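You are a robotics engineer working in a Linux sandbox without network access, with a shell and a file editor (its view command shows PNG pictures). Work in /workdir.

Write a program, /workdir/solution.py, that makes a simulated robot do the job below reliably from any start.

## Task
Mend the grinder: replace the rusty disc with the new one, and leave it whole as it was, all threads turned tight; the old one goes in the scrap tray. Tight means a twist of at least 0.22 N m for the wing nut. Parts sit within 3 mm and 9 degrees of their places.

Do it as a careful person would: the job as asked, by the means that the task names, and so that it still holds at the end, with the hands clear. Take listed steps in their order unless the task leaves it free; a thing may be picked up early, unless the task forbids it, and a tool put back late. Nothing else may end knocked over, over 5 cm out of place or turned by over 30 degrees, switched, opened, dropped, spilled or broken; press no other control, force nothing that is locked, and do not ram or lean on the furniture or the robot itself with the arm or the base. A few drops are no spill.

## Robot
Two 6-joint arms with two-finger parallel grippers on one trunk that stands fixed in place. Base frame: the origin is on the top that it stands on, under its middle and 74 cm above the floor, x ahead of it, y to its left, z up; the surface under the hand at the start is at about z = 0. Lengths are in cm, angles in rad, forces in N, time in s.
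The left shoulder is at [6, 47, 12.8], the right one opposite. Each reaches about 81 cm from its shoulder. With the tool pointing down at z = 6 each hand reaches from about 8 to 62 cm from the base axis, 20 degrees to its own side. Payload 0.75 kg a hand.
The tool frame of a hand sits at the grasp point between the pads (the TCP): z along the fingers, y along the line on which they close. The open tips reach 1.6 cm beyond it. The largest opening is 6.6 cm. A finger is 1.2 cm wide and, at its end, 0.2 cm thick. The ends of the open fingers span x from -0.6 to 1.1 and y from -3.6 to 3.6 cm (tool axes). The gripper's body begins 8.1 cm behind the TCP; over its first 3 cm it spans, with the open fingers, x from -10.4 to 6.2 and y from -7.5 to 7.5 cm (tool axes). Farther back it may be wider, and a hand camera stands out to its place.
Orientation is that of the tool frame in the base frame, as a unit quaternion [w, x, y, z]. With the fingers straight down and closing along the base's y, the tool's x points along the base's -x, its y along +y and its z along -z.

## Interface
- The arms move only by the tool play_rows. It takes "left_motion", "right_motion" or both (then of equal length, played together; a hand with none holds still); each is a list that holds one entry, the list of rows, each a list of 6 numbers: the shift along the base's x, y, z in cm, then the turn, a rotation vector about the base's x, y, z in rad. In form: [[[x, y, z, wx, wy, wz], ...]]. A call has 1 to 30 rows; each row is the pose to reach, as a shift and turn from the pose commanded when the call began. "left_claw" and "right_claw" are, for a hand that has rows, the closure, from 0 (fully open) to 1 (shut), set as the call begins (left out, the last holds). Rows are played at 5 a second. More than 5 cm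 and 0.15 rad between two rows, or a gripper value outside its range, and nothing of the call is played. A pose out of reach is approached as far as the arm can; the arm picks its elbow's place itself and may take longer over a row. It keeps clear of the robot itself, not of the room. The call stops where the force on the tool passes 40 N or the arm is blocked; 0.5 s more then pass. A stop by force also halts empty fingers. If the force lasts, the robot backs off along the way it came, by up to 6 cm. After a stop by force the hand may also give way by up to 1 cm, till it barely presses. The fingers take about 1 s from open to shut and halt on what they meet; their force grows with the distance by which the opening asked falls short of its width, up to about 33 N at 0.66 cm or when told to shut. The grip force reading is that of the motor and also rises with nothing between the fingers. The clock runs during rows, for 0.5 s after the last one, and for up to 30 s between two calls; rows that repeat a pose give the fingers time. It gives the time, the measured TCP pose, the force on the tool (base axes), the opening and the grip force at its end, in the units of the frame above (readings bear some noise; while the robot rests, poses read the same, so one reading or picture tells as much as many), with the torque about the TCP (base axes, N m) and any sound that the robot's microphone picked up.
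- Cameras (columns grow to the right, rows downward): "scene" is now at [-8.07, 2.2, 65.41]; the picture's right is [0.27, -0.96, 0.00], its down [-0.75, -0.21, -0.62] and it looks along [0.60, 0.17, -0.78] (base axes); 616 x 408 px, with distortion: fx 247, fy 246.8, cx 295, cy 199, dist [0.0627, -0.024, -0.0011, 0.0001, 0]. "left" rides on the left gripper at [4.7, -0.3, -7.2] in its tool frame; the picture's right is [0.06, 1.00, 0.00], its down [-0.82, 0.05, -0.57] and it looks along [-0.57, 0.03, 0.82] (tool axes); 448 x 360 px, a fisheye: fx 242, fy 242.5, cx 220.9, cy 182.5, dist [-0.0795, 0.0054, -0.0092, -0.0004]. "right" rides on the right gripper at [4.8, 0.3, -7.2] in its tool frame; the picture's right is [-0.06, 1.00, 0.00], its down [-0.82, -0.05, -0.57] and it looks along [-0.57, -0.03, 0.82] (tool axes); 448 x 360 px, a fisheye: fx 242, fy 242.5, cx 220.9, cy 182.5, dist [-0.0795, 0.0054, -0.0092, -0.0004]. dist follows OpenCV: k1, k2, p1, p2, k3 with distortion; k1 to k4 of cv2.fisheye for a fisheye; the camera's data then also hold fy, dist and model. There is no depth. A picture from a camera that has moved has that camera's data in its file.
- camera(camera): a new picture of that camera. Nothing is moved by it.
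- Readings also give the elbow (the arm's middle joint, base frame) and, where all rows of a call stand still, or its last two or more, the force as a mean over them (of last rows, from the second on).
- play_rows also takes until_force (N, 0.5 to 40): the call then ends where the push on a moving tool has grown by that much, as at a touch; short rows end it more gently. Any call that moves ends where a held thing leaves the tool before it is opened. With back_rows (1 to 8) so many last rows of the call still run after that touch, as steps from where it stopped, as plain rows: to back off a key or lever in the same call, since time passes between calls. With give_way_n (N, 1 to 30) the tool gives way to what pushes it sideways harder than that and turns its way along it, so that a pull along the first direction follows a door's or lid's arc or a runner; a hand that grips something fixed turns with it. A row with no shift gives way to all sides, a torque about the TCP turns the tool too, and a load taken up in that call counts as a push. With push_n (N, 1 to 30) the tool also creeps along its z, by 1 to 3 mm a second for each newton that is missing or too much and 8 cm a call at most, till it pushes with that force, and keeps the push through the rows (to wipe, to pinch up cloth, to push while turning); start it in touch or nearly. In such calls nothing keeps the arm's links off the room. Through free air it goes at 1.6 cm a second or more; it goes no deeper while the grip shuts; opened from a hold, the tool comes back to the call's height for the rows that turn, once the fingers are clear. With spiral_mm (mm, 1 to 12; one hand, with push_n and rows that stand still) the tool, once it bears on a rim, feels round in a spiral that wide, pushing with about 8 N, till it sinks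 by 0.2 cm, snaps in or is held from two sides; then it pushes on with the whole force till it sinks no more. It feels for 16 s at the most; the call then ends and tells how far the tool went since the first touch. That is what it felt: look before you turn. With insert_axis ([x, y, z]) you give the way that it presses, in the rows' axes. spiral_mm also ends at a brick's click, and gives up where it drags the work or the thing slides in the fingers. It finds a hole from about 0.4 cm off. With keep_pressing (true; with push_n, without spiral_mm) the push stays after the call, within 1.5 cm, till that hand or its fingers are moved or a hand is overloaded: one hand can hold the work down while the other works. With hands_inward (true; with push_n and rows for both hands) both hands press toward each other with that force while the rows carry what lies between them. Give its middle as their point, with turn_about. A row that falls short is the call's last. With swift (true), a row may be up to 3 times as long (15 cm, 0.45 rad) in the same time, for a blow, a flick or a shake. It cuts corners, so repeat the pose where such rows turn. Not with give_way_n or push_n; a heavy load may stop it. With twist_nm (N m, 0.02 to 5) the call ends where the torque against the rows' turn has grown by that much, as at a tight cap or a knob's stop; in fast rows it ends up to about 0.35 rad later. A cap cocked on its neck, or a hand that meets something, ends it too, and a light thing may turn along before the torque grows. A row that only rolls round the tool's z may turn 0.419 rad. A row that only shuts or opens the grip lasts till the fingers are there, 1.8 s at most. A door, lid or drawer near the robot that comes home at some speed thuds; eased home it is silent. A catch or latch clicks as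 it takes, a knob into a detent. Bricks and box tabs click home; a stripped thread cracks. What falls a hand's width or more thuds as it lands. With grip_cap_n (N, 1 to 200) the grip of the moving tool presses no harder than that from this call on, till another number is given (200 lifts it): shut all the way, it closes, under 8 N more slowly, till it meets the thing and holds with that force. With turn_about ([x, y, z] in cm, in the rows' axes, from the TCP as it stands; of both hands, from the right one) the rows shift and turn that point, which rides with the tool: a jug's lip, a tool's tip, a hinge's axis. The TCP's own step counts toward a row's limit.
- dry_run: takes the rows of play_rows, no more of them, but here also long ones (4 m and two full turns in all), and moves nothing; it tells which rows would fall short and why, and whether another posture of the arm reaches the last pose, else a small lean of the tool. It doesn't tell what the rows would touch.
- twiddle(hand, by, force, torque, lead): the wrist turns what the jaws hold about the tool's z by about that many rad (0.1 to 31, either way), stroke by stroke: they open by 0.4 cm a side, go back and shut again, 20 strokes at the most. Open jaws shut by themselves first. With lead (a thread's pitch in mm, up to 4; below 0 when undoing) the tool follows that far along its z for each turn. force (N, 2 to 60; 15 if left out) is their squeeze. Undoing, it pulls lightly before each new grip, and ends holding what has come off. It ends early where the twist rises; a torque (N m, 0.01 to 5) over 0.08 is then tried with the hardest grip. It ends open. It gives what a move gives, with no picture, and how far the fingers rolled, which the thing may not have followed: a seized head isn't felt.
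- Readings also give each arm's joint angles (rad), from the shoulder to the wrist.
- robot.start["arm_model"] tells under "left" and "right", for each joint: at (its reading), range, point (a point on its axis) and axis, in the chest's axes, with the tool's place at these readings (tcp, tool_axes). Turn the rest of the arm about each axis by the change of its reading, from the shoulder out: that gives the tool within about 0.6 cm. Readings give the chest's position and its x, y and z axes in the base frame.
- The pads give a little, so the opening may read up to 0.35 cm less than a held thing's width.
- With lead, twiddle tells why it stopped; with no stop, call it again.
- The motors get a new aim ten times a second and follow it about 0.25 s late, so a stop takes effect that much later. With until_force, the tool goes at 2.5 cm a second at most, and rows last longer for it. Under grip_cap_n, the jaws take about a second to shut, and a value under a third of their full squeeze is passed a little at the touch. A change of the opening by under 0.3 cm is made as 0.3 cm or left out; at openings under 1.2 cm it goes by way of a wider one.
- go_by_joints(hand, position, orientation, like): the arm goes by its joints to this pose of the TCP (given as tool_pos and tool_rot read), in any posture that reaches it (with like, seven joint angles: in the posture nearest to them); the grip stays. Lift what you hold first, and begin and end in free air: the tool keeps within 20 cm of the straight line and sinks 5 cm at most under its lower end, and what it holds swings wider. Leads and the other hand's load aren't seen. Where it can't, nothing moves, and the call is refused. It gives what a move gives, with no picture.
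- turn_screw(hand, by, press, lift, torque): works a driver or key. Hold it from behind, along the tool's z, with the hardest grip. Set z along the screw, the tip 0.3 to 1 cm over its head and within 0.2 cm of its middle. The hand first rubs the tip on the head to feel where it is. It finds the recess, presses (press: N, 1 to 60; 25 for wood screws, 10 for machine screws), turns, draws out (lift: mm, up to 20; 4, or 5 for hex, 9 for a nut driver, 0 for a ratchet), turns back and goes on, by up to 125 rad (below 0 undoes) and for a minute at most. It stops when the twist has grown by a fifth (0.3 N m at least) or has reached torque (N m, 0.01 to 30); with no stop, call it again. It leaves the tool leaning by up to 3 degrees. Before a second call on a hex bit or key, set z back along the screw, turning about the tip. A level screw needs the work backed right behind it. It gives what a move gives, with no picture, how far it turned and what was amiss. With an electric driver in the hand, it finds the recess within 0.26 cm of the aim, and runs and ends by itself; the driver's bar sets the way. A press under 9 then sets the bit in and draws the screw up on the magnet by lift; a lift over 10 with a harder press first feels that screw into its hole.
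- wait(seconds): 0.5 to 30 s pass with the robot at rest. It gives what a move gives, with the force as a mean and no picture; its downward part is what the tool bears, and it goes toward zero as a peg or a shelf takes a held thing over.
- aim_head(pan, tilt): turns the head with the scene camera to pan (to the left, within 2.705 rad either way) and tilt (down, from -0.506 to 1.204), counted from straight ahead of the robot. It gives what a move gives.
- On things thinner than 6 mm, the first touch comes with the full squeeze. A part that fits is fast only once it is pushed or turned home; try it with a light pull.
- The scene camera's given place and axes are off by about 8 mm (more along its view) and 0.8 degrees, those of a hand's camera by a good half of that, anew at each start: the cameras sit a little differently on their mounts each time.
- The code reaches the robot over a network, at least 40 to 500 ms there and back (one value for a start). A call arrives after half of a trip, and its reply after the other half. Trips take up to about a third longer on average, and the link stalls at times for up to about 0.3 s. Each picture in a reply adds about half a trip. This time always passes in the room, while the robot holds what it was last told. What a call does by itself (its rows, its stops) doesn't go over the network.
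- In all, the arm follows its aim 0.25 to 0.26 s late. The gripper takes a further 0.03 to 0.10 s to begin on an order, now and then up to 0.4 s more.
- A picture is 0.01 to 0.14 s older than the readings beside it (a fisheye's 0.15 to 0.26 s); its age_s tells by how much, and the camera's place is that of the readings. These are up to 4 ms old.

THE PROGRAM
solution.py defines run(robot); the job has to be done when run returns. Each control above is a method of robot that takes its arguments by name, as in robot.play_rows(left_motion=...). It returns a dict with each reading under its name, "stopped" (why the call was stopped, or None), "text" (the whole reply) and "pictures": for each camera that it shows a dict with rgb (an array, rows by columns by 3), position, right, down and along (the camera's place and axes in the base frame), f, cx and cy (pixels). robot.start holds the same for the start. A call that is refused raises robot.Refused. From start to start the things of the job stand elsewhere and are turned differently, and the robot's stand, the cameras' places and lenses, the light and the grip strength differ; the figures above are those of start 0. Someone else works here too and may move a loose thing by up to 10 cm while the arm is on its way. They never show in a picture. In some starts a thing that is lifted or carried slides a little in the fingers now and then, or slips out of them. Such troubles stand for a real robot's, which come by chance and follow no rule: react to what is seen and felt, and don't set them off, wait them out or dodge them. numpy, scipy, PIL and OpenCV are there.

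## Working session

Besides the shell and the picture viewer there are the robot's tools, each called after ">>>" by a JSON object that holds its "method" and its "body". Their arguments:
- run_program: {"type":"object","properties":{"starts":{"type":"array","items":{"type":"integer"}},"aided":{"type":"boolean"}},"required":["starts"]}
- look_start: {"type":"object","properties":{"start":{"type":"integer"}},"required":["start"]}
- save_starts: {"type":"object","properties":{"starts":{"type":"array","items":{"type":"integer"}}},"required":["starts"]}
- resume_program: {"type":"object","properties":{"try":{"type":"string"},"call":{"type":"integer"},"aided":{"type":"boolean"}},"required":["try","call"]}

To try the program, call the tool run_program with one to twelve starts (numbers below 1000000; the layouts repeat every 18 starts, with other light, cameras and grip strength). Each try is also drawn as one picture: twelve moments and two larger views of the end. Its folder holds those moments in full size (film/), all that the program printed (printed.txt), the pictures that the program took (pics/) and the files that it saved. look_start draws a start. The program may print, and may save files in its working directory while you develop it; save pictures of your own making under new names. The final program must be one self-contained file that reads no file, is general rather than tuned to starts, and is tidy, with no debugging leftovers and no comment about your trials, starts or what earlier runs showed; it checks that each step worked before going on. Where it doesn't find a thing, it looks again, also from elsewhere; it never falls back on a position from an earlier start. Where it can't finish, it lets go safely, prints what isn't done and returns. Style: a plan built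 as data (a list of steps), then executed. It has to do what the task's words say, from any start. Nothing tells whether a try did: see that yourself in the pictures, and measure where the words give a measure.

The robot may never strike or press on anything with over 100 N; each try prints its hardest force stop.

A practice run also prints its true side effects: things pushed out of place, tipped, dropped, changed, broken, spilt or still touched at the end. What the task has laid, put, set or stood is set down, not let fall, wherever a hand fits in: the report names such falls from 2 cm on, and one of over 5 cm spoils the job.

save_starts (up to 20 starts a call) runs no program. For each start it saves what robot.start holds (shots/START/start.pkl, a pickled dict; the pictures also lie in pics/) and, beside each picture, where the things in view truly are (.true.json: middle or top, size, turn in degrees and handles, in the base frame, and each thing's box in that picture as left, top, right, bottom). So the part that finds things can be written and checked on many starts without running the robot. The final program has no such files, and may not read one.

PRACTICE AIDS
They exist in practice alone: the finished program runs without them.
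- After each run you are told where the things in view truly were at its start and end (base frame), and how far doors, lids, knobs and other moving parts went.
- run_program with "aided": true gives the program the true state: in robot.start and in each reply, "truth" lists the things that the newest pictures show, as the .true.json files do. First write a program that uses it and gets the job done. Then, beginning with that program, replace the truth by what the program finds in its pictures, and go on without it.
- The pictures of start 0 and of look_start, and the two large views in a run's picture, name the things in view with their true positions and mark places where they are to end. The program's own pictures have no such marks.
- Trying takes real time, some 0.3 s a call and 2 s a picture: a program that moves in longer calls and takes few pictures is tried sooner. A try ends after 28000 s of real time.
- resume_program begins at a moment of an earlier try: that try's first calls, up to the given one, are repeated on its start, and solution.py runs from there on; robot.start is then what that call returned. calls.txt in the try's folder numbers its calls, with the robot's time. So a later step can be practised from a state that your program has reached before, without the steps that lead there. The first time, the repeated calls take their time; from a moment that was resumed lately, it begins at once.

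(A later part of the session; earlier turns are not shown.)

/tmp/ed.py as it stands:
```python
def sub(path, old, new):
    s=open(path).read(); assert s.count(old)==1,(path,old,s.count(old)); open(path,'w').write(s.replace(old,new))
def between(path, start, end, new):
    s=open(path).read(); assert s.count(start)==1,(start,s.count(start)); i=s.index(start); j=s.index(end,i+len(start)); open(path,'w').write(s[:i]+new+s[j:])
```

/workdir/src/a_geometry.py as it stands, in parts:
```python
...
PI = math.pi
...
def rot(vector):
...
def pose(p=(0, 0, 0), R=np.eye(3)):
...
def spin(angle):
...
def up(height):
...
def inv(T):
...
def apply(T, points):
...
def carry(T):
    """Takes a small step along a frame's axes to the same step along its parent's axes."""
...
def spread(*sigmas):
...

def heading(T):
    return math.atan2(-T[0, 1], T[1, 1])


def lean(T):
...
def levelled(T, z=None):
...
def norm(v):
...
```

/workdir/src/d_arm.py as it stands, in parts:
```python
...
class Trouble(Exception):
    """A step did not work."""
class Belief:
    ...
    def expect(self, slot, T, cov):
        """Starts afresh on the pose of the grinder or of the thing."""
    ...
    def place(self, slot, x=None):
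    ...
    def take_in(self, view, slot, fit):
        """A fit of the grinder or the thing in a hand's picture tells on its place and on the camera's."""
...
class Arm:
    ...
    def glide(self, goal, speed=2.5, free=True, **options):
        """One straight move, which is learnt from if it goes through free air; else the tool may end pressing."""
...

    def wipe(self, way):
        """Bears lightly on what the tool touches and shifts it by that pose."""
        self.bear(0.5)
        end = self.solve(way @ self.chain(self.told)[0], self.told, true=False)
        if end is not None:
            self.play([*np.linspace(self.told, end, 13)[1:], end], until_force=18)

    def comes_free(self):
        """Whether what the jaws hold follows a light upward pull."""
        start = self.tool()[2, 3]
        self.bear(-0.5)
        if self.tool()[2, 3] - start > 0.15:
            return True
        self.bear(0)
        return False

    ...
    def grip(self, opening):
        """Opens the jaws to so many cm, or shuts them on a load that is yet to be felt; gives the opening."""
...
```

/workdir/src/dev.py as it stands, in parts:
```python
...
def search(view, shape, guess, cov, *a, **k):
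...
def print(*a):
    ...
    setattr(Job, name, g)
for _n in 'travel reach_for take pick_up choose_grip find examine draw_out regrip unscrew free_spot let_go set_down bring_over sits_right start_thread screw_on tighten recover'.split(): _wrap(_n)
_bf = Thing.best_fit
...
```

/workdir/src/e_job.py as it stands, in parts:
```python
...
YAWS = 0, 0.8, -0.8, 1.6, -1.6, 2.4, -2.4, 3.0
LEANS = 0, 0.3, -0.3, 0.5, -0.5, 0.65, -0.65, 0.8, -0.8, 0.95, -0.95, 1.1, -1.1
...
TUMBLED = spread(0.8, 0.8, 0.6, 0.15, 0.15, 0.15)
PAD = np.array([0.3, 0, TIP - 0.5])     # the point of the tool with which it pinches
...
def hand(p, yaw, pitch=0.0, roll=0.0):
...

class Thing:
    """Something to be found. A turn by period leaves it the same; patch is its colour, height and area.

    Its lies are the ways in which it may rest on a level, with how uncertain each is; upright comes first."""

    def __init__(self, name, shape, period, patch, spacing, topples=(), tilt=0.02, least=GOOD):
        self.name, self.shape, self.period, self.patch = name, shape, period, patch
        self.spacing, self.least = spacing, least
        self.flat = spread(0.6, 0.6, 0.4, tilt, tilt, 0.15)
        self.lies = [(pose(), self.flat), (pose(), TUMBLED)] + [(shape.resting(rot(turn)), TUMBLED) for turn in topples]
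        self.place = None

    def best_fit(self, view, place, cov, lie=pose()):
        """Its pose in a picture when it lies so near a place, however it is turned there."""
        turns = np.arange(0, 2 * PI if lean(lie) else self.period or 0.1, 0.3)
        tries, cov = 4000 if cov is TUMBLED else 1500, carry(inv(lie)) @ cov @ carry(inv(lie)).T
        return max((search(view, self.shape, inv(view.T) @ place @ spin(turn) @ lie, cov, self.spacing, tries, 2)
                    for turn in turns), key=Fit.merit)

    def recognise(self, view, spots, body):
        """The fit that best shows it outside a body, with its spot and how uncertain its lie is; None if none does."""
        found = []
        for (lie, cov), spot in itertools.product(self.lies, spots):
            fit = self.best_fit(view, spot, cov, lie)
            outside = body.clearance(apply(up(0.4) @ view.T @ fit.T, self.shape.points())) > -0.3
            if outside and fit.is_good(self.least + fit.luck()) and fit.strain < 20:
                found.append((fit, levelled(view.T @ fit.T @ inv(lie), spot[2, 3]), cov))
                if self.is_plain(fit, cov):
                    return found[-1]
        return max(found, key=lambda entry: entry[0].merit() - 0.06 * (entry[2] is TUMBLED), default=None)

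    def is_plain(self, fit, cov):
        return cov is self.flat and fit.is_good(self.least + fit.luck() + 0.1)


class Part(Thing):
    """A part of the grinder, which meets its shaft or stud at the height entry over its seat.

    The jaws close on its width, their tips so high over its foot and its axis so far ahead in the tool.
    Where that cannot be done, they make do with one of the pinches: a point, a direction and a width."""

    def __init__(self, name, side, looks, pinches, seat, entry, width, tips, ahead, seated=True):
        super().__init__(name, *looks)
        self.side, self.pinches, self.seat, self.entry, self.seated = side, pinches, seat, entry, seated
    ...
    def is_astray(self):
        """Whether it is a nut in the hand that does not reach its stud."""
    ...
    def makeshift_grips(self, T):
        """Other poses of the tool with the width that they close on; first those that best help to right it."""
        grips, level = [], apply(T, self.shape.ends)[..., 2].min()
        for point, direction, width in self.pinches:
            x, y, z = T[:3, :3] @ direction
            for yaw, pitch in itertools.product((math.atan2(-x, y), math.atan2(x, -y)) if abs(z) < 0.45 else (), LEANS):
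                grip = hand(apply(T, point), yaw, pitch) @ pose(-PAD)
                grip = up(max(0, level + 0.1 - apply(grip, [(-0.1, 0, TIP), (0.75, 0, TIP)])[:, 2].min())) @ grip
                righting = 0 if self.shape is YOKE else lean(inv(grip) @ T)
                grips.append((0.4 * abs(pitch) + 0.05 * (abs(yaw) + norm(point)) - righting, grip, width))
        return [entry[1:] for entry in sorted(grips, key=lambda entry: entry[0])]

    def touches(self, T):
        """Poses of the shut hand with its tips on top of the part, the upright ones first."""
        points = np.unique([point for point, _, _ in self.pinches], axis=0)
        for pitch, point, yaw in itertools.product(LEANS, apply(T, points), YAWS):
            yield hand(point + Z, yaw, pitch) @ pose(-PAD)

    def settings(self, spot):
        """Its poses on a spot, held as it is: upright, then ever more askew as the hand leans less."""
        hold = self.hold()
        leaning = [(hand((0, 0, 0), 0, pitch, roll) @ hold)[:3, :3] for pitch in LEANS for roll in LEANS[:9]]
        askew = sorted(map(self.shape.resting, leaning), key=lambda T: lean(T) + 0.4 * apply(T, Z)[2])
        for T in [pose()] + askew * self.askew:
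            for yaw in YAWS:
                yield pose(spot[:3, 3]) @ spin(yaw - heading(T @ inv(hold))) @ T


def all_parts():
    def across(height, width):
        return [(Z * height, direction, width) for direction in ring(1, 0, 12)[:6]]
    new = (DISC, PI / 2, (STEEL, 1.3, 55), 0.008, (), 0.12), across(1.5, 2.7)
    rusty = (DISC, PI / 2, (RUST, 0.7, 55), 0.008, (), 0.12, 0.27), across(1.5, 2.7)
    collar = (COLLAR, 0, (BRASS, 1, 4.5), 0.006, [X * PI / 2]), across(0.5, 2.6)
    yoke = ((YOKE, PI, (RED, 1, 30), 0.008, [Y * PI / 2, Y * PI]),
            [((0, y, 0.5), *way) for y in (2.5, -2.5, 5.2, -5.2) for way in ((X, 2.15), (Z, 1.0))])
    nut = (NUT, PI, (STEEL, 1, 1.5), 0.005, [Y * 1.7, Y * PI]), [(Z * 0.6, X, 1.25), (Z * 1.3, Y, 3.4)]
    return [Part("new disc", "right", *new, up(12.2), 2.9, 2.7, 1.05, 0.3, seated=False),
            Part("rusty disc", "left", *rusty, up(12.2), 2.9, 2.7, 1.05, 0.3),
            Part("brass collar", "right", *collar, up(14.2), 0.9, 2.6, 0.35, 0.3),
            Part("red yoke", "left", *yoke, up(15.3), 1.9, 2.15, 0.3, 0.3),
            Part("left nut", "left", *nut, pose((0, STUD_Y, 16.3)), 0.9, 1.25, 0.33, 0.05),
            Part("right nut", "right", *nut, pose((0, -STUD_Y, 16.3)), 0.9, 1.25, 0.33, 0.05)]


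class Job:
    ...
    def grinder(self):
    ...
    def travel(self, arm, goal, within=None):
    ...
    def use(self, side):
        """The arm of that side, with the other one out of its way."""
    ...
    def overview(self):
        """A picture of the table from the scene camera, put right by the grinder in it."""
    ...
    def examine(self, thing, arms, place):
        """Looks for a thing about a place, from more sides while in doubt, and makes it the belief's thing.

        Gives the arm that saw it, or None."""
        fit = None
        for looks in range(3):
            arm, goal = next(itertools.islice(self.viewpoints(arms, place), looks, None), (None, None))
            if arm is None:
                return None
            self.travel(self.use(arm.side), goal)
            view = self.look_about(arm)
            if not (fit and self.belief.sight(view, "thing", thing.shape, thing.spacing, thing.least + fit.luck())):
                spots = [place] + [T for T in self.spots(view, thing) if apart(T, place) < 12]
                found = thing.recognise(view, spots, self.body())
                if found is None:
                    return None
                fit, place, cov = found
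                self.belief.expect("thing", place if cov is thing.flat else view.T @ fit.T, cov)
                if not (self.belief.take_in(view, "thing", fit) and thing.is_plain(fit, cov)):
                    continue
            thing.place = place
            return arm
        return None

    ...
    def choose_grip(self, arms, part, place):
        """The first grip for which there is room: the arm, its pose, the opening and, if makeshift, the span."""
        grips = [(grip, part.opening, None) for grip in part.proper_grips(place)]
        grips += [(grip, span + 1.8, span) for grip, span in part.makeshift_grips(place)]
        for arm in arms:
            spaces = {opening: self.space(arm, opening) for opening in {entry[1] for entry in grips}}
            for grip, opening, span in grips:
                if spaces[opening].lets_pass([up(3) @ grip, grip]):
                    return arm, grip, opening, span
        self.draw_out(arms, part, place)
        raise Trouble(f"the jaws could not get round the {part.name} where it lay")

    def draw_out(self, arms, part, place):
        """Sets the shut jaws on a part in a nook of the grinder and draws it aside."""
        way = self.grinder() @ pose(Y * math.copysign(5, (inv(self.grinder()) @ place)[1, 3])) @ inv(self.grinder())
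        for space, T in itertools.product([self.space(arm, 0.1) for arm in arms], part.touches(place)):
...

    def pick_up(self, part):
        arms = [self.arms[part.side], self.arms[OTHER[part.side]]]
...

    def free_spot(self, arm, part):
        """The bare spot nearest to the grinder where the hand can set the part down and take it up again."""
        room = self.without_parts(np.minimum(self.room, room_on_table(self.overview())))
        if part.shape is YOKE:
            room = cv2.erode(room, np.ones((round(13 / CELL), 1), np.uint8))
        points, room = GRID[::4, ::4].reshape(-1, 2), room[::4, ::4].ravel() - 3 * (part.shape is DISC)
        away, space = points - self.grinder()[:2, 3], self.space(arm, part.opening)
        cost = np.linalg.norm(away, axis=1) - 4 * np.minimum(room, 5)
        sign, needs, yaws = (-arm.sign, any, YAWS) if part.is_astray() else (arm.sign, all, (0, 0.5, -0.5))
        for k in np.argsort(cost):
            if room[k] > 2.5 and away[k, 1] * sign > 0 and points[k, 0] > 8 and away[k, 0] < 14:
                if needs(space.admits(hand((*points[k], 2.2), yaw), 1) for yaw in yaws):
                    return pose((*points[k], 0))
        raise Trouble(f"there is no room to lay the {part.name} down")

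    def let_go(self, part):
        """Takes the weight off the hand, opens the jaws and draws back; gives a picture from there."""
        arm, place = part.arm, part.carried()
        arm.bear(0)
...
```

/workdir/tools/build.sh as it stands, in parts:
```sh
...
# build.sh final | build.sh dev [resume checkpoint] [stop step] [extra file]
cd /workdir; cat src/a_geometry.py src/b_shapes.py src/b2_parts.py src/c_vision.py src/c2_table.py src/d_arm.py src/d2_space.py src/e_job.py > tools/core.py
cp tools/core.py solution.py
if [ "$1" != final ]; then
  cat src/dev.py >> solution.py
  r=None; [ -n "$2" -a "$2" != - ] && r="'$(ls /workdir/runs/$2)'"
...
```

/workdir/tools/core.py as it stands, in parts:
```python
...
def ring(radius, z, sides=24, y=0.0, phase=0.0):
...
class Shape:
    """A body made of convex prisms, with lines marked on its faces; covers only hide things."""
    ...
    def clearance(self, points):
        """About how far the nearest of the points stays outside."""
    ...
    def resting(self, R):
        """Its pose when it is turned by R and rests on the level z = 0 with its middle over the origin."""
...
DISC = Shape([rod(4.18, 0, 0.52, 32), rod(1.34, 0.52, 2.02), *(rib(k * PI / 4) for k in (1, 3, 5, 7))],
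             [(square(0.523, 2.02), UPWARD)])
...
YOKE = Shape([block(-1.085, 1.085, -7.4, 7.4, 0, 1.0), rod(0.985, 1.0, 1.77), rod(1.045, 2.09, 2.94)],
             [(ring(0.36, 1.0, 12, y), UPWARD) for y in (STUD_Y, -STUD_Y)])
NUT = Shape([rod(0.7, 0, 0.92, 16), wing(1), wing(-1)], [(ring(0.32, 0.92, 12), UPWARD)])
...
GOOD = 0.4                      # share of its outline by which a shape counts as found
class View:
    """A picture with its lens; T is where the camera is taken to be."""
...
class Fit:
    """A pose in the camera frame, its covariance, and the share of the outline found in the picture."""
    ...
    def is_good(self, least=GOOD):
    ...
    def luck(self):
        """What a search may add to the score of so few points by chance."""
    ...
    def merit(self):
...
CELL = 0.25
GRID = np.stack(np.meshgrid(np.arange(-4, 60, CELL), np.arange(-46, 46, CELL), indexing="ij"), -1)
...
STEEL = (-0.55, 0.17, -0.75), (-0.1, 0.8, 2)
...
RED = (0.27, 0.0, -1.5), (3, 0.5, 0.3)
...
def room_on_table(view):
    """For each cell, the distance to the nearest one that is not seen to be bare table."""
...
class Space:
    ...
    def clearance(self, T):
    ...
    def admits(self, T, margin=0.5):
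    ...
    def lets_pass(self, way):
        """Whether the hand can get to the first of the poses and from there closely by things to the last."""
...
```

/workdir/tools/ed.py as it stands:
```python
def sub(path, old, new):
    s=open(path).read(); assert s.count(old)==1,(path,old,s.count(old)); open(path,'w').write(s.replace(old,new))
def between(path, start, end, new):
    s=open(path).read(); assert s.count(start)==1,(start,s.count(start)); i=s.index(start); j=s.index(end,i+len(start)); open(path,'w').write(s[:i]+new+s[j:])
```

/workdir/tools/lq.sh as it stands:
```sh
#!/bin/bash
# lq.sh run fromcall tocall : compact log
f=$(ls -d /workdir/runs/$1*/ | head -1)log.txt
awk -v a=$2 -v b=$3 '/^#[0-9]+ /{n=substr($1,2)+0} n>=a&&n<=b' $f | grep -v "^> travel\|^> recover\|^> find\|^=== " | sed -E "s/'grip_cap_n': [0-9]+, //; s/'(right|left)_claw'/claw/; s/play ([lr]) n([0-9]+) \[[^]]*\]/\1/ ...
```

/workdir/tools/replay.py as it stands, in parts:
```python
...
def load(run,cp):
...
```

```bash
cd /workdir && tools/lq.sh 033 611 678 | grep -v "best.*score 0.[0-5]\|joined" | cut -c1-130 | grep -v "lean [0-9.]* hd [-0-9]* F.* op [45]" | head -70;  python3 tools/evs.py 033_start35 4 1.0 535 553 574 605 611 614-680
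```

```text
#611 camera left
 fit YOKE score 0.57 n 440 strain 1.3 [11.27 7.37 0.83] lean 88.2 hd 22
#612 l -> [10.61 10.20 3.03] lean 0.3 hd 112 F [-0.40 2.40 -1.00] op 2.81 
#613 l -> [10.70 10.15 3.12] lean 0.2 hd 113 F [0.20 -1.50 0.00] op 2.81 
#614 camera left
 fit YOKE score 0.59 n 671 strain 6.0 [11.23 7.37 0.96] lean 89.2 hd 22
#615 l -> [10.61 10.16 1.97] lean 0.1 hd 112 F [-1.10 0.50 -0.40] op 2.81 
> take red yoke 
#616 l {claw: 1.0} -> [10.59 10.15 1.98] lean 0.1 hd 112 F [-0.27 2.02 0.07] op 0.95 
#617 l {'until_force': 18} -> [10.58 10.28 2.64] lean 0.4 hd 112 F [-0.50 0.60 -3.80] op 0.95 
< take None [([12.3, 7.8, 1.7], -67.0, 90)] [([20.0, 1.0, 8.6], -90.0, 0)]
> free_spot red yoke
#618 camera scene
!!! fetch_part red yoke: there is no room to lay the red yoke down
 truth [('red yoke', [12.3, 7.8, 1.7], -67.0, 90)]
#619 l {claw: 1.0} -> [10.59 10.26 2.66] lean 0.4 hd 112 F [-0.22 0.82 -3.53] op 0.95 
#620 l -> [10.46 10.46 6.04] lean 1.7 hd 113 F [-0.30 0.60 -5.20] op 0.95 
> free_spot red yoke
#621 camera scene
!!! fetch_part red yoke: there is no room to lay the red yoke down
 truth [('red yoke', [12.2, 8.1, 4.4], -67.0, 90)]
#622 l {claw: 1.0} -> [10.46 10.45 6.05] lean 1.6 hd 113 F [-0.03 -0.08 -5.35] op 0.95 
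#623 l -> [10.42 10.34 9.96] lean 1.5 hd 113 F [-0.30 -0.30 -5.00] op 0.95 
> free_spot red yoke
#624 camera scene
!!! fetch_part red yoke: there is no room to lay the red yoke down
 truth [('red yoke', [12.0, 8.4, 7.3], -66.0, 90)]
#625 l {claw: 1.0} -> [10.42 10.35 9.97] lean 1.5 hd 113 F [0.06 0.92 -5.88] op 0.95 
#626 l -> [10.38 10.06 14.26] lean 1.2 hd 113 F [-1.00 1.20 -2.70] op 0.95 
> free_spot red yoke
#627 camera scene
!!! fetch_part red yoke: there is no room to lay the red yoke down
 truth [('red yoke', [11.8, 8.5, 11.2], -66.0, 90)]
#628 l {claw: 1.0} -> [10.38 10.06 14.26] lean 1.2 hd 113 F [-0.57 0.46 -2.75] op 0.95 
#629 l -> [10.44 9.92 18.28] lean 1.1 hd 113 F [0.50 -0.80 -3.90] op 0.95 
> free_spot red yoke
#630 camera scene
< free_spot [9.00 24.00 0.00] lean 0.0 hd -0 [([11.8, 8.6, 15.0], -66.0, 90)] [([20.0, 1.0, 8.6], -90.0, 0)]
> set_down red yoke 
#631 l -> [10.43 9.86 23.08] lean 0.5 hd 113 F [0.00 0.40 -3.10] op 0.95 
#632 l -> [10.86 11.98 23.11] lean 4.8 hd 145 F [1.30 -5.40 0.10] op 0.95 
#633 l -> [12.11 22.93 23.13] lean 28.3 hd -46 F [1.20 0.10 -1.50] op 0.95 
#634 l -> [12.06 22.71 4.30] lean 29.1 hd -44 F [-0.20 -0.60 2.30] op 0.95 
#635 camera left
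 fit YOKE score 0.49 n 546 strain 14.7 [9.91 24.41 2.79] lean 60.4 hd -131
 fit YOKE score 0.68 n 634 strain 9.2 [9.48 24.25 2.20] lean 58.2 hd -127
#636 l -> [12.34 23.07 5.41] lean 45.6 hd -47 F [0.90 -0.30 -2.80] op 0.95 
#637 camera left
 fit YOKE score 0.70 n 622 strain 0.9 [9.47 24.35 3.60] lean 42.3 hd -127
#638 l {'until_force': 5} -> [12.46 23.17 3.62] lean 45.7 hd -46 F [1.40 -0.90 -3.70] op 0.95 stopped in row 9  force on the tool 
> let_go red yoke
#639 l -> [12.53 23.32 3.83] lean 45.2 hd -46 F [1.24 -0.66 -5.12] op 0.95 
#640 l {claw: 0.67} -> [12.48 23.30 3.89] lean 45.3 hd -46 F [0.90 -1.07 -3.45] op 2.17 
#641 l -> [14.13 25.18 6.58] lean 45.2 hd -46 F [-2.10 1.50 -0.20] op 2.17 
#642 camera left
< let_go [([7.2, 21.8, 1.1], 145.0, 90)] [([20.0, 1.0, 8.6], -90.0, 0)]
 fit YOKE score 0.52 n 432 strain 10.9 [8.36 22.90 -0.08] lean 0.6 hd -126
!!! fetch_part red yoke: the red yoke does not lie as it was put
 truth [('red yoke', [7.2, 21.8, 1.1], 145.0, 90)]
#643 l -> [16.24 27.11 9.60] lean 45.1 hd -46 F [0.00 0.70 -0.90] op 2.17 
> pick_up red yoke
> examine red yoke 
#648 camera left
 best(F90 at [9.56 24.44 0.00]) YOKE score 0.63 n 396 strain 4.0 [7.83 22.74 0.30] lean 88.5 hd 54
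 best(F90 at [7.05 23.87 0.00]) YOKE score 0.68 n 428 strain 10.4 [7.85 22.82 0.26] lean 84.5 hd 54
 best(F180 at [7.05 23.87 0.00]) YOKE score 0.67 n 322 strain 6.9 [7.09 23.05 2.13] lean 9.2 hd 55
#650 camera left
 fit YOKE score 0.54 n 481 strain 29.5 [7.69 22.66 0.28] lean 87.9 hd 54
> choose_grip red yoke 
#651 l {claw: 0.58} -> [8.87 24.08 7.96] lean 0.1 hd -46 F [-0.13 -1.09 -0.46] op 2.74 
```

View /workdir/view/a.png

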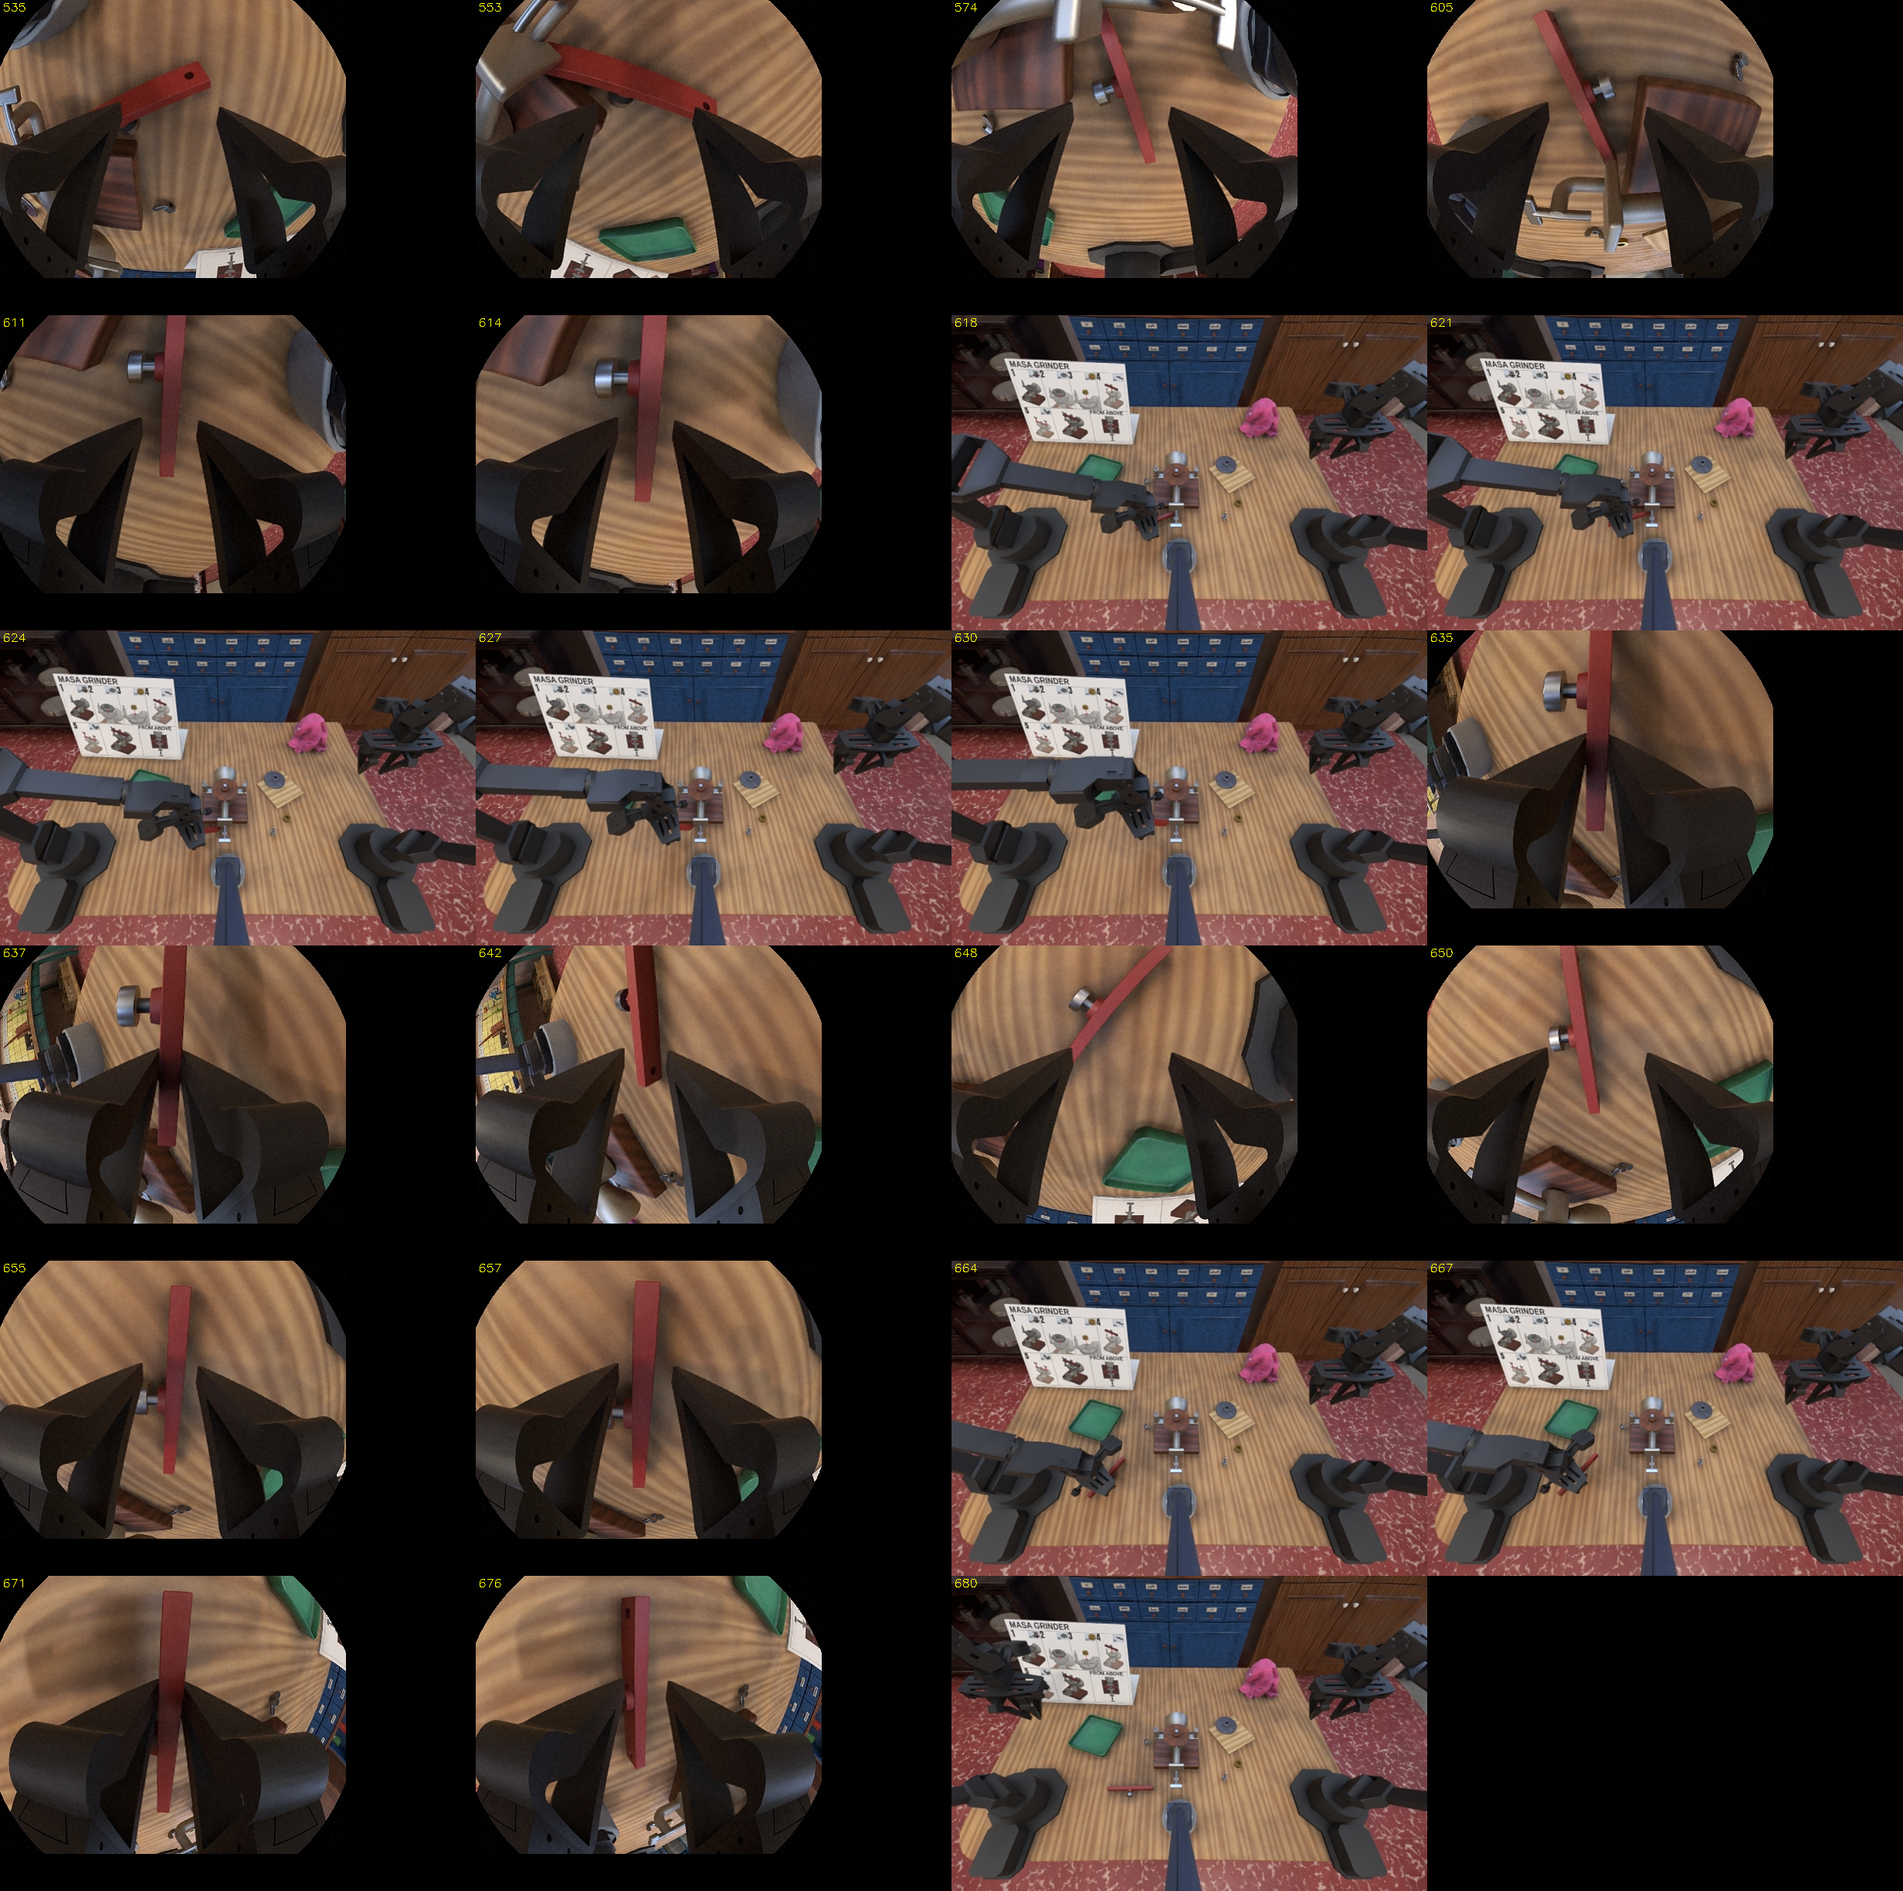

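```bash
cd /workdir && python3 - <<'E'
import sys; sys.path.insert(0,'tools')
from ed import *
J='src/e_job.py'
between(J,'class Thing:','class Part(Thing):','''class Thing:
    """Something to be found. A turn by period leaves it the same; patch is its colour, height and area.

    Its lies are the poses in which it rests on a level: upright, or toppled by one of the given turns."""

    def __init__(self, name, shape, period, patch, spacing, topples=(), tilt=0.02, least=GOOD):
        self.name, self.shape, self.period, self.patch = name, shape, period, patch
        self.spacing, self.least = spacing, least
        self.flat = spread(0.6, 0.6, 0.4, tilt, tilt, 0.15)
        self.lies = [pose()] + [shape.resting(rot(turn)) for turn in topples]
        self.place = None

    def fit_at(self, view, spot, cov, lie=pose(), *effort):
        cov = carry(inv(lie)) @ cov @ carry(inv(lie)).T
        return search(view, self.shape, inv(view.T) @ spot @ lie, cov, self.spacing, *effort)

    def best_fit(self, view, spot, cov, lie=pose()):
        """Its pose in a picture when it lies so near a spot, however it is turned there."""
        turns = np.arange(0, 2 * PI if lean(lie) else self.period or 0.1, 0.3)
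        return max((self.fit_at(view, spot @ spin(turn), cov, lie, 2500, 2) for turn in turns), key=Fit.merit)

    def recognise(self, view, spots, body):
        """The fit that best shows it outside a body, with its spot, its lie and their spread; None if none does.

        Only if it rests on no level is it taken to lean on something."""
        found = []
        for cov in (self.flat, TUMBLED):
            for lie, spot in itertools.product(self.lies, spots):
                spot = levelled(view.T @ self.best_fit(view, spot, cov, lie).T @ inv(lie), spot[2, 3])
                fit = self.fit_at(view, spot, cov, lie)
                outside = body.clearance(apply(up(0.4) @ view.T @ fit.T, self.shape.points())) > -0.3
                if outside and fit.is_good(self.least + fit.luck()) and fit.strain < 12:
                    found.append((fit, spot, lie, cov))
                    if self.is_plain(*found[-1]):
                        return found[-1]
            if found:
                return max(found, key=lambda entry: entry[0].merit())
        return None

    def is_plain(self, fit, spot, lie, cov):
        return cov is self.flat and not lean(lie) and fit.is_good(self.least + fit.luck() + 0.1)


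''')
sub(J,'''                fit, place, cov = found
                self.belief.expect("thing", place if cov is thing.flat else view.T @ fit.T, cov)
                if not (self.belief.take_in(view, "thing", fit) and thing.is_plain(fit, cov)):
''','''                fit, place, lie, cov = found
                self.belief.expect("thing", place @ lie, about(lie, cov))
                if not (self.belief.take_in(view, "thing", fit) and thing.is_plain(fit, lie, cov)):
''')
sub(J,"if self.is_plain(*found[-1]):","if self.is_plain(fit, lie, cov):")
sub(J,"def is_plain(self, fit, spot, lie, cov):","def is_plain(self, fit, lie, cov):")
sub(J,'''        cov = carry(inv(lie)) @ cov @ carry(inv(lie)).T
        return search(view, self.shape, inv(view.T) @ spot @ lie, cov, self.spacing, *effort)''','''        return search(view, self.shape, inv(view.T) @ spot @ lie, about(lie, cov), self.spacing, *effort)''')
sub('src/a_geometry.py','''def heading(T):''','''def about(T, cov):
    """The spread along a frame's own axes that is cov along its parent's."""
    return carry(inv(T)) @ cov @ carry(inv(T)).T


def heading(T):''')
sub(J,'''    yoke = ((YOKE, PI, (RED, 1, 30), 0.008, [Y * PI / 2, Y * PI]),
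            [((0, y, 0.5), *way) for y in (2.5, -2.5, 5.2, -5.2) for way in ((X, 2.15), (Z, 1.0))])
    nut = (NUT, PI, (STEEL, 1, 1.5), 0.005, [Y * 1.7, Y * PI]), [(Z * 0.6, X, 1.25), (Z * 1.3, Y, 3.4)]
''','''    by_bar = [((0, y, 0.5), *way) for y in (2.5, -2.5, 5.2, -5.2) for way in ((X, 2.15), (Z, 1.0))]
    yoke = (YOKE, PI, (RED, 1, 30), 0.008, [Y * PI / 2, Y * PI, X * 2.85]), [(Z * 2.3, Y, 2.0)] + by_bar
    nut = (NUT, PI, (STEEL, 1, 1.5), 0.005, [Y * PI / 2, Y * 2, Y * PI]), [(Z * 0.6, X, 1.25), (Z * 1.3, Y, 3.4)]
''')
sub(J,"righting = 0 if self.shape is YOKE else lean(inv(grip) @ T)","righting = lean(inv(grip) @ T) * (abs(T[2, 2]) < 0.7)")
between(J,'    def touches(self, T):','    def settings(self, spot):','''    def pushes(self, T, way):
        """Poses of the shut hand with its tips just behind the part, the upright ones first."""
        points = apply(T, self.shape.points())
        offsets = points - points.mean(0)
        behind = (offsets @ way)[np.abs(np.cross(offsets, way)[:, 2]) < 1].min() - 0.8
        tips = *(points.mean(0) + behind * way)[:2], points[:, 2].min() + 0.45
        return (hand(tips, yaw, pitch) @ pose(-PAD - 0.5 * Z) for pitch in LEANS for yaw in YAWS)

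''')
between(J,'    def draw_out(self, arms, part, place):','    def pick_up(self, part):','''    def push_out(self, arms, part, place):
        """Pushes a part out of a nook of the grinder with the shut jaws, as far to the side as there is room for."""
        points, body = apply(up(0.4) @ place, part.shape.points()), self.body()
        ways = [way for way in ring(1, 0, 12) if all(body.clearance(points + step * way) > 0 for step in (1, 3, 5))]
        ways.sort(key=lambda way: -abs(apply(inv(self.grinder()), place[:3, 3] + 3 * way)[1]))
        for way, space in itertools.product(ways, [self.space(arm, 0.1) for arm in arms]):
            for T in part.pushes(place, way):
                if space.lets_pass([up(2.5) @ T, T, pose(6 * way) @ T]):
                    arm = self.use(space.arm.side)
                    arm.grip(0)
                    self.travel(arm, up(2.5) @ T, 0.15)
                    for goal in (T, pose(6 * way) @ T):
                        arm.glide(goal, 0.4, free=False, until_force=12)
                    part.place = pose(5 * way) @ part.place
                    return

''')
sub(J,"self.draw_out(arms, part, place)","self.push_out(arms, part, place)")
between('src/d_arm.py','    def wipe(self, way):','    def comes_free(self):','')
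between(J,'    def free_spot(self, arm, part):','    def let_go(self, part):','''    def free_spot(self, arm, part):
        """The bare spot nearest to the grinder where the hand can set the part down and take it up again.

        If the arm now hides them all, the first picture of the table has to do."""
        sign, needs, yaws = (-arm.sign, any, YAWS) if part.is_astray() else (arm.sign, all, (0, 0.5, -0.5))
        points, space = GRID[::4, ::4].reshape(-1, 2), self.space(arm, part.opening)
        away = points - self.grinder()[:2, 3]
        for room in map(self.without_parts, (np.minimum(self.room, room_on_table(self.overview())), self.room)):
            if part.shape is YOKE:
                room = cv2.erode(room, np.ones((round(13 / CELL), 1), np.uint8))
            room = room[::4, ::4].ravel() - 3 * (part.shape is DISC)
            for k in np.argsort(np.linalg.norm(away, axis=1) - 4 * np.minimum(room, 5)):
                if room[k] > 2.5 and away[k, 1] * sign > 0 and points[k, 0] > 8 and away[k, 0] < 14:
                    if needs(space.admits(hand((*points[k], 2.2), yaw), 1) for yaw in yaws):
                        return pose((*points[k], 0))
        raise Trouble(f"there is no room to lay the {part.name} down")

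''')
sub('src/dev.py','examine draw_out','examine push_out')
E
tools/build.sh final; cat > tools/g6.py <<'E'
from replay import *
import time,core
def test(run,cp,name,cases):
    job,pics,fits,at=load(run,cp); part=next(p for p in all_parts() if p.name==name); body=job.body()
    for n,spot in cases:
        f=[x for x in fits[n] if x['name']!='joined'][0]; v=View(pics[n]['pic']); v.T=f['camT']; v.hiding=[(Shape(*s),T) for s,T in f['hiding']]
        t=time.time(); out=[]
        for lie in part.lies:
            sp=levelled(v.T@part.best_fit(v,pose(spot),part.flat,lie).T@inv(lie),0); fit=part.fit_at(v,sp,part.flat,lie)
            out.append('%3.0f: %.2f n%d s%.0f (%.1f %.1f)'%(np.degrees(lean(lie)),fit.score,fit.count,fit.strain,sp[0,3],sp[1,3]))
        print(n,' | '.join(out),'%.0fs'%(time.time()-t))
test('033_start35',680,'red yoke',[(535,(11.1,11.1,0)),(553,(12.5,8.3,0)),(574,(12.3,7.9,0)),(579,(12.8,8,0)),(583,(11.2,8.9,0)),(605,(11.3,8.8,0)),(648,(7,23.9,0)),(650,(7,23,0)),(642,(7,23,0))])
test('032_start35',529,'red yoke',[(509,(19.4,16.4,0)),(529,(8,16,0)),(491,(14,17,0))])
test('033_start35',680,'left nut',[(269,(25,15,0)),(292,(27.2,12.1,0)),(309,(27,12.3,0)),(328,(27,12.3,0)),(334,(14.3,17.7,0))])
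E
cd tools; python3 g6.py
```

```text
535   0: 0.34 n339 s16 (11.4 10.5) |  90: 0.43 n242 s23 (11.9 10.1) | 180: 0.40 n228 s9 (11.7 9.3) | 163: 0.34 n231 s15 (11.2 9.9) 10s
553   0: 0.37 n483 s9 (12.6 8.0) |  90: 0.40 n392 s3 (13.0 8.9) | 180: 0.70 n379 s94 (13.0 7.1) | 163: 0.68 n381 s109 (12.9 7.4) 11s
574   0: 0.47 n433 s13 (13.1 8.9) |  90: 0.55 n458 s3 (12.6 7.9) | 180: 0.55 n331 s20 (13.5 7.8) | 163: 0.57 n303 s22 (13.1 8.5) 10s
579   0: 0.42 n396 s4 (12.9 7.9) |  90: 0.57 n501 s2 (12.5 8.0) | 180: 0.57 n394 s85 (13.1 7.8) | 163: 0.50 n228 s2 (13.4 8.0) 10s
583   0: 0.50 n311 s1 (12.8 8.9) |  90: 0.61 n448 s4 (10.3 8.1) | 180: 0.53 n380 s3 (10.7 8.4) | 163: 0.57 n370 s1 (10.6 8.5) 10s
605   0: 0.41 n529 s55 (10.6 7.4) |  90: 0.55 n507 s2 (12.5 7.9) | 180: 0.55 n394 s67 (10.6 7.5) | 163: 0.56 n429 s71 (10.4 7.7) 10s
648   0: 0.42 n279 s2 (6.3 23.7) |  90: 0.63 n414 s6 (6.6 23.1) | 180: 0.55 n210 s5 (6.6 23.4) | 163: 0.55 n217 s1 (6.2 23.6) 9s
650   0: 0.48 n548 s19 (7.9 22.2) |  90: 0.71 n483 s29 (7.7 22.1) | 180: 0.61 n397 s18 (7.0 22.8) | 163: 0.63 n342 s21 (6.8 22.9) 9s
642   0: 0.52 n423 s1 (8.1 22.9) |  90: 0.80 n391 s1 (7.6 22.0) | 180: 0.53 n353 s13 (6.5 21.5) | 163: 0.48 n156 s3 (6.2 21.5) 8s
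509   0: 0.52 n464 s18 (20.2 14.8) |  90: 0.47 n393 s17 (20.7 14.6) | 180: 0.70 n363 s0 (20.1 14.1) | 163: 0.60 n406 s1 (19.8 14.7) 9s
529   0: 0.48 n459 s6 (8.1 16.1) |  90: 0.81 n406 s0 (9.6 15.5) | 180: 0.61 n347 s9 (7.5 16.2) | 163: 0.39 n291 s8 (7.8 15.5) 8s
491   0: 0.66 n395 s0 (13.9 17.0) |  90: 0.45 n525 s16 (13.8 17.7) | 180: 0.65 n247 s23 (13.7 17.0) | 163: 0.48 n230 s2 (14.3 16.9) 8s
269   0: 0.34 n252 s2 (25.5 14.7) |  90: 0.65 n223 s3 (25.5 15.3) | 115: 0.48 n211 s0 (25.5 15.2) | 180: 0.36 n189 s1 (24.6 15.2) 7s
292   0: 0.33 n241 s1 (26.8 11.1) |  90: 0.49 n248 s0 (27.2 12.0) | 115: 0.63 n223 s0 (27.1 12.1) | 180: 0.37 n186 s0 (27.0 12.5) 8s
309   0: 0.40 n219 s1 (26.6 12.6) |  90: 0.68 n212 s1 (27.0 12.4) | 115: 0.43 n206 s1 (26.7 12.0) | 180: 0.43 n182 s1 (26.5 12.0) 8s
328   0: 0.34 n231 s1 (26.7 12.4) |  90: 0.67 n211 s1 (27.1 12.4) | 115: 0.48 n190 s5 (26.9 12.3) | 180: 0.41 n193 s3 (26.6 12.0) 8s
334   0: 0.26 n233 s4 (14.2 17.5) |  90: 0.35 n217 s7 (15.1 17.8) | 115: 0.35 n215 s2 (14.6 17.9) | 180: 0.27 n182 s2 (13.7 17.2) 8s
```

```bash
cd /workdir && ls && wc -l src/*.py && cat tools/build.sh tools/drop.sh && cat src/x_drop.py 2>/dev/null || cat tools/x_drop.py
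```

```text
keep
pics
runs
shots
solution.py
src
src_v1
start0
tools
view
   117 src/a_geometry.py
    38 src/b2_parts.py
   119 src/b_shapes.py
    67 src/c2_table.py
   181 src/c_vision.py
    74 src/d2_space.py
   348 src/d_arm.py
   122 src/dev.py
   752 src/e_job.py
    24 src/x1.py
    47 src/x2.py
    12 src/x3.py
    84 src/x4.py
     8 src/x5.py
    13 src/x6.py
    13 src/x_base.py
    23 src/x_drop.py
  2042 total
#!/bin/bash
# build.sh final | build.sh dev [resume checkpoint] [stop step] [extra file]
cd /workdir; cat src/a_geometry.py src/b_shapes.py src/b2_parts.py src/c_vision.py src/c2_table.py src/d_arm.py src/d2_space.py src/e_job.py > tools/core.py
cp tools/core.py solution.py
if [ "$1" != final ]; then
  cat src/dev.py >> solution.py
  r=None; [ -n "$2" -a "$2" != - ] && r="'$(ls /workdir/runs/$2)'"
  echo "RESUME = $r; STOP = ${3:-99}" >> solution.py
  [ -n "$4" ] && cat $4 >> solution.py
fi
python3 -c "import ast;ast.parse(open('solution.py').read())"; python3 -m pyflakes tools/core.py 2>/dev/null
true
#!/bin/bash
# drop.sh checkpoint 'python list'
cd /workdir; (echo "DROPS = $2"; cat src/x_drop.py) > /tmp/drops.py; tools/build.sh dev $1 99 /tmp/drops.py

def tr(part): return [t for t in truth('wing nut' if part.threaded else part.name) if not part.threaded or not any(o is not part and o.threaded and (o.seated and t[0][2] > 16.5 and abs(t[0][1] - 1 - o.seat[1, 3]) < 1 or o.place is not None and norm(o.place[:2, 3] - t[0][:2]) < 1.5) for o in _STATE['job'].parts.values())]
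def run(robot):
    job, done = restore(robot, RESUME); _STATE['truth'] = robot.start.get('truth'); t = _time.process_time(); _STATE['job'] = job
    try:
        for name, p, yaw, pitch, roll in DROPS:
            part = job.parts[name]; log('>>> DROP', name, p, yaw, pitch, roll)
            try:
                carry_out(job, ('fetch_part', name)); arm = job.fetch(part)
                job.travel(arm, hand(p, yaw, pitch, roll))
                place = levelled(part.carried(), 0); arm.grip(6.6); part.comes_to_lie(place)
                job.link.call('wait', seconds=1)
                job.recover()
            except Trouble as e:
                log('setup failed', e); print('setup', name, e); continue
            log('DROPPED', tr(part)); first = tr(part); t0 = job.link.last['time_s']
            ok = carry_out(job, ('fetch_part', name)) and carry_out(job, ('lay_aside', name))
            job.link.call('play_rows', left_motion=[[[0] * 6]]); job.withdraw(); job.scene()
            builtins.print('RESULT', _STATE['n'], name, first, '->', ok, tr(part), round(job.link.last['time_s'] - t0)); log('RESULT', ok, tr(part))
            checkpoint(job, done)
    finally:
        log('cpu', _time.process_time() - t); pickle.dump(_EV, open('events.pkl', 'wb'))
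Job.fetch_part = lambda self, name: self.fetch(self.parts[name])
```

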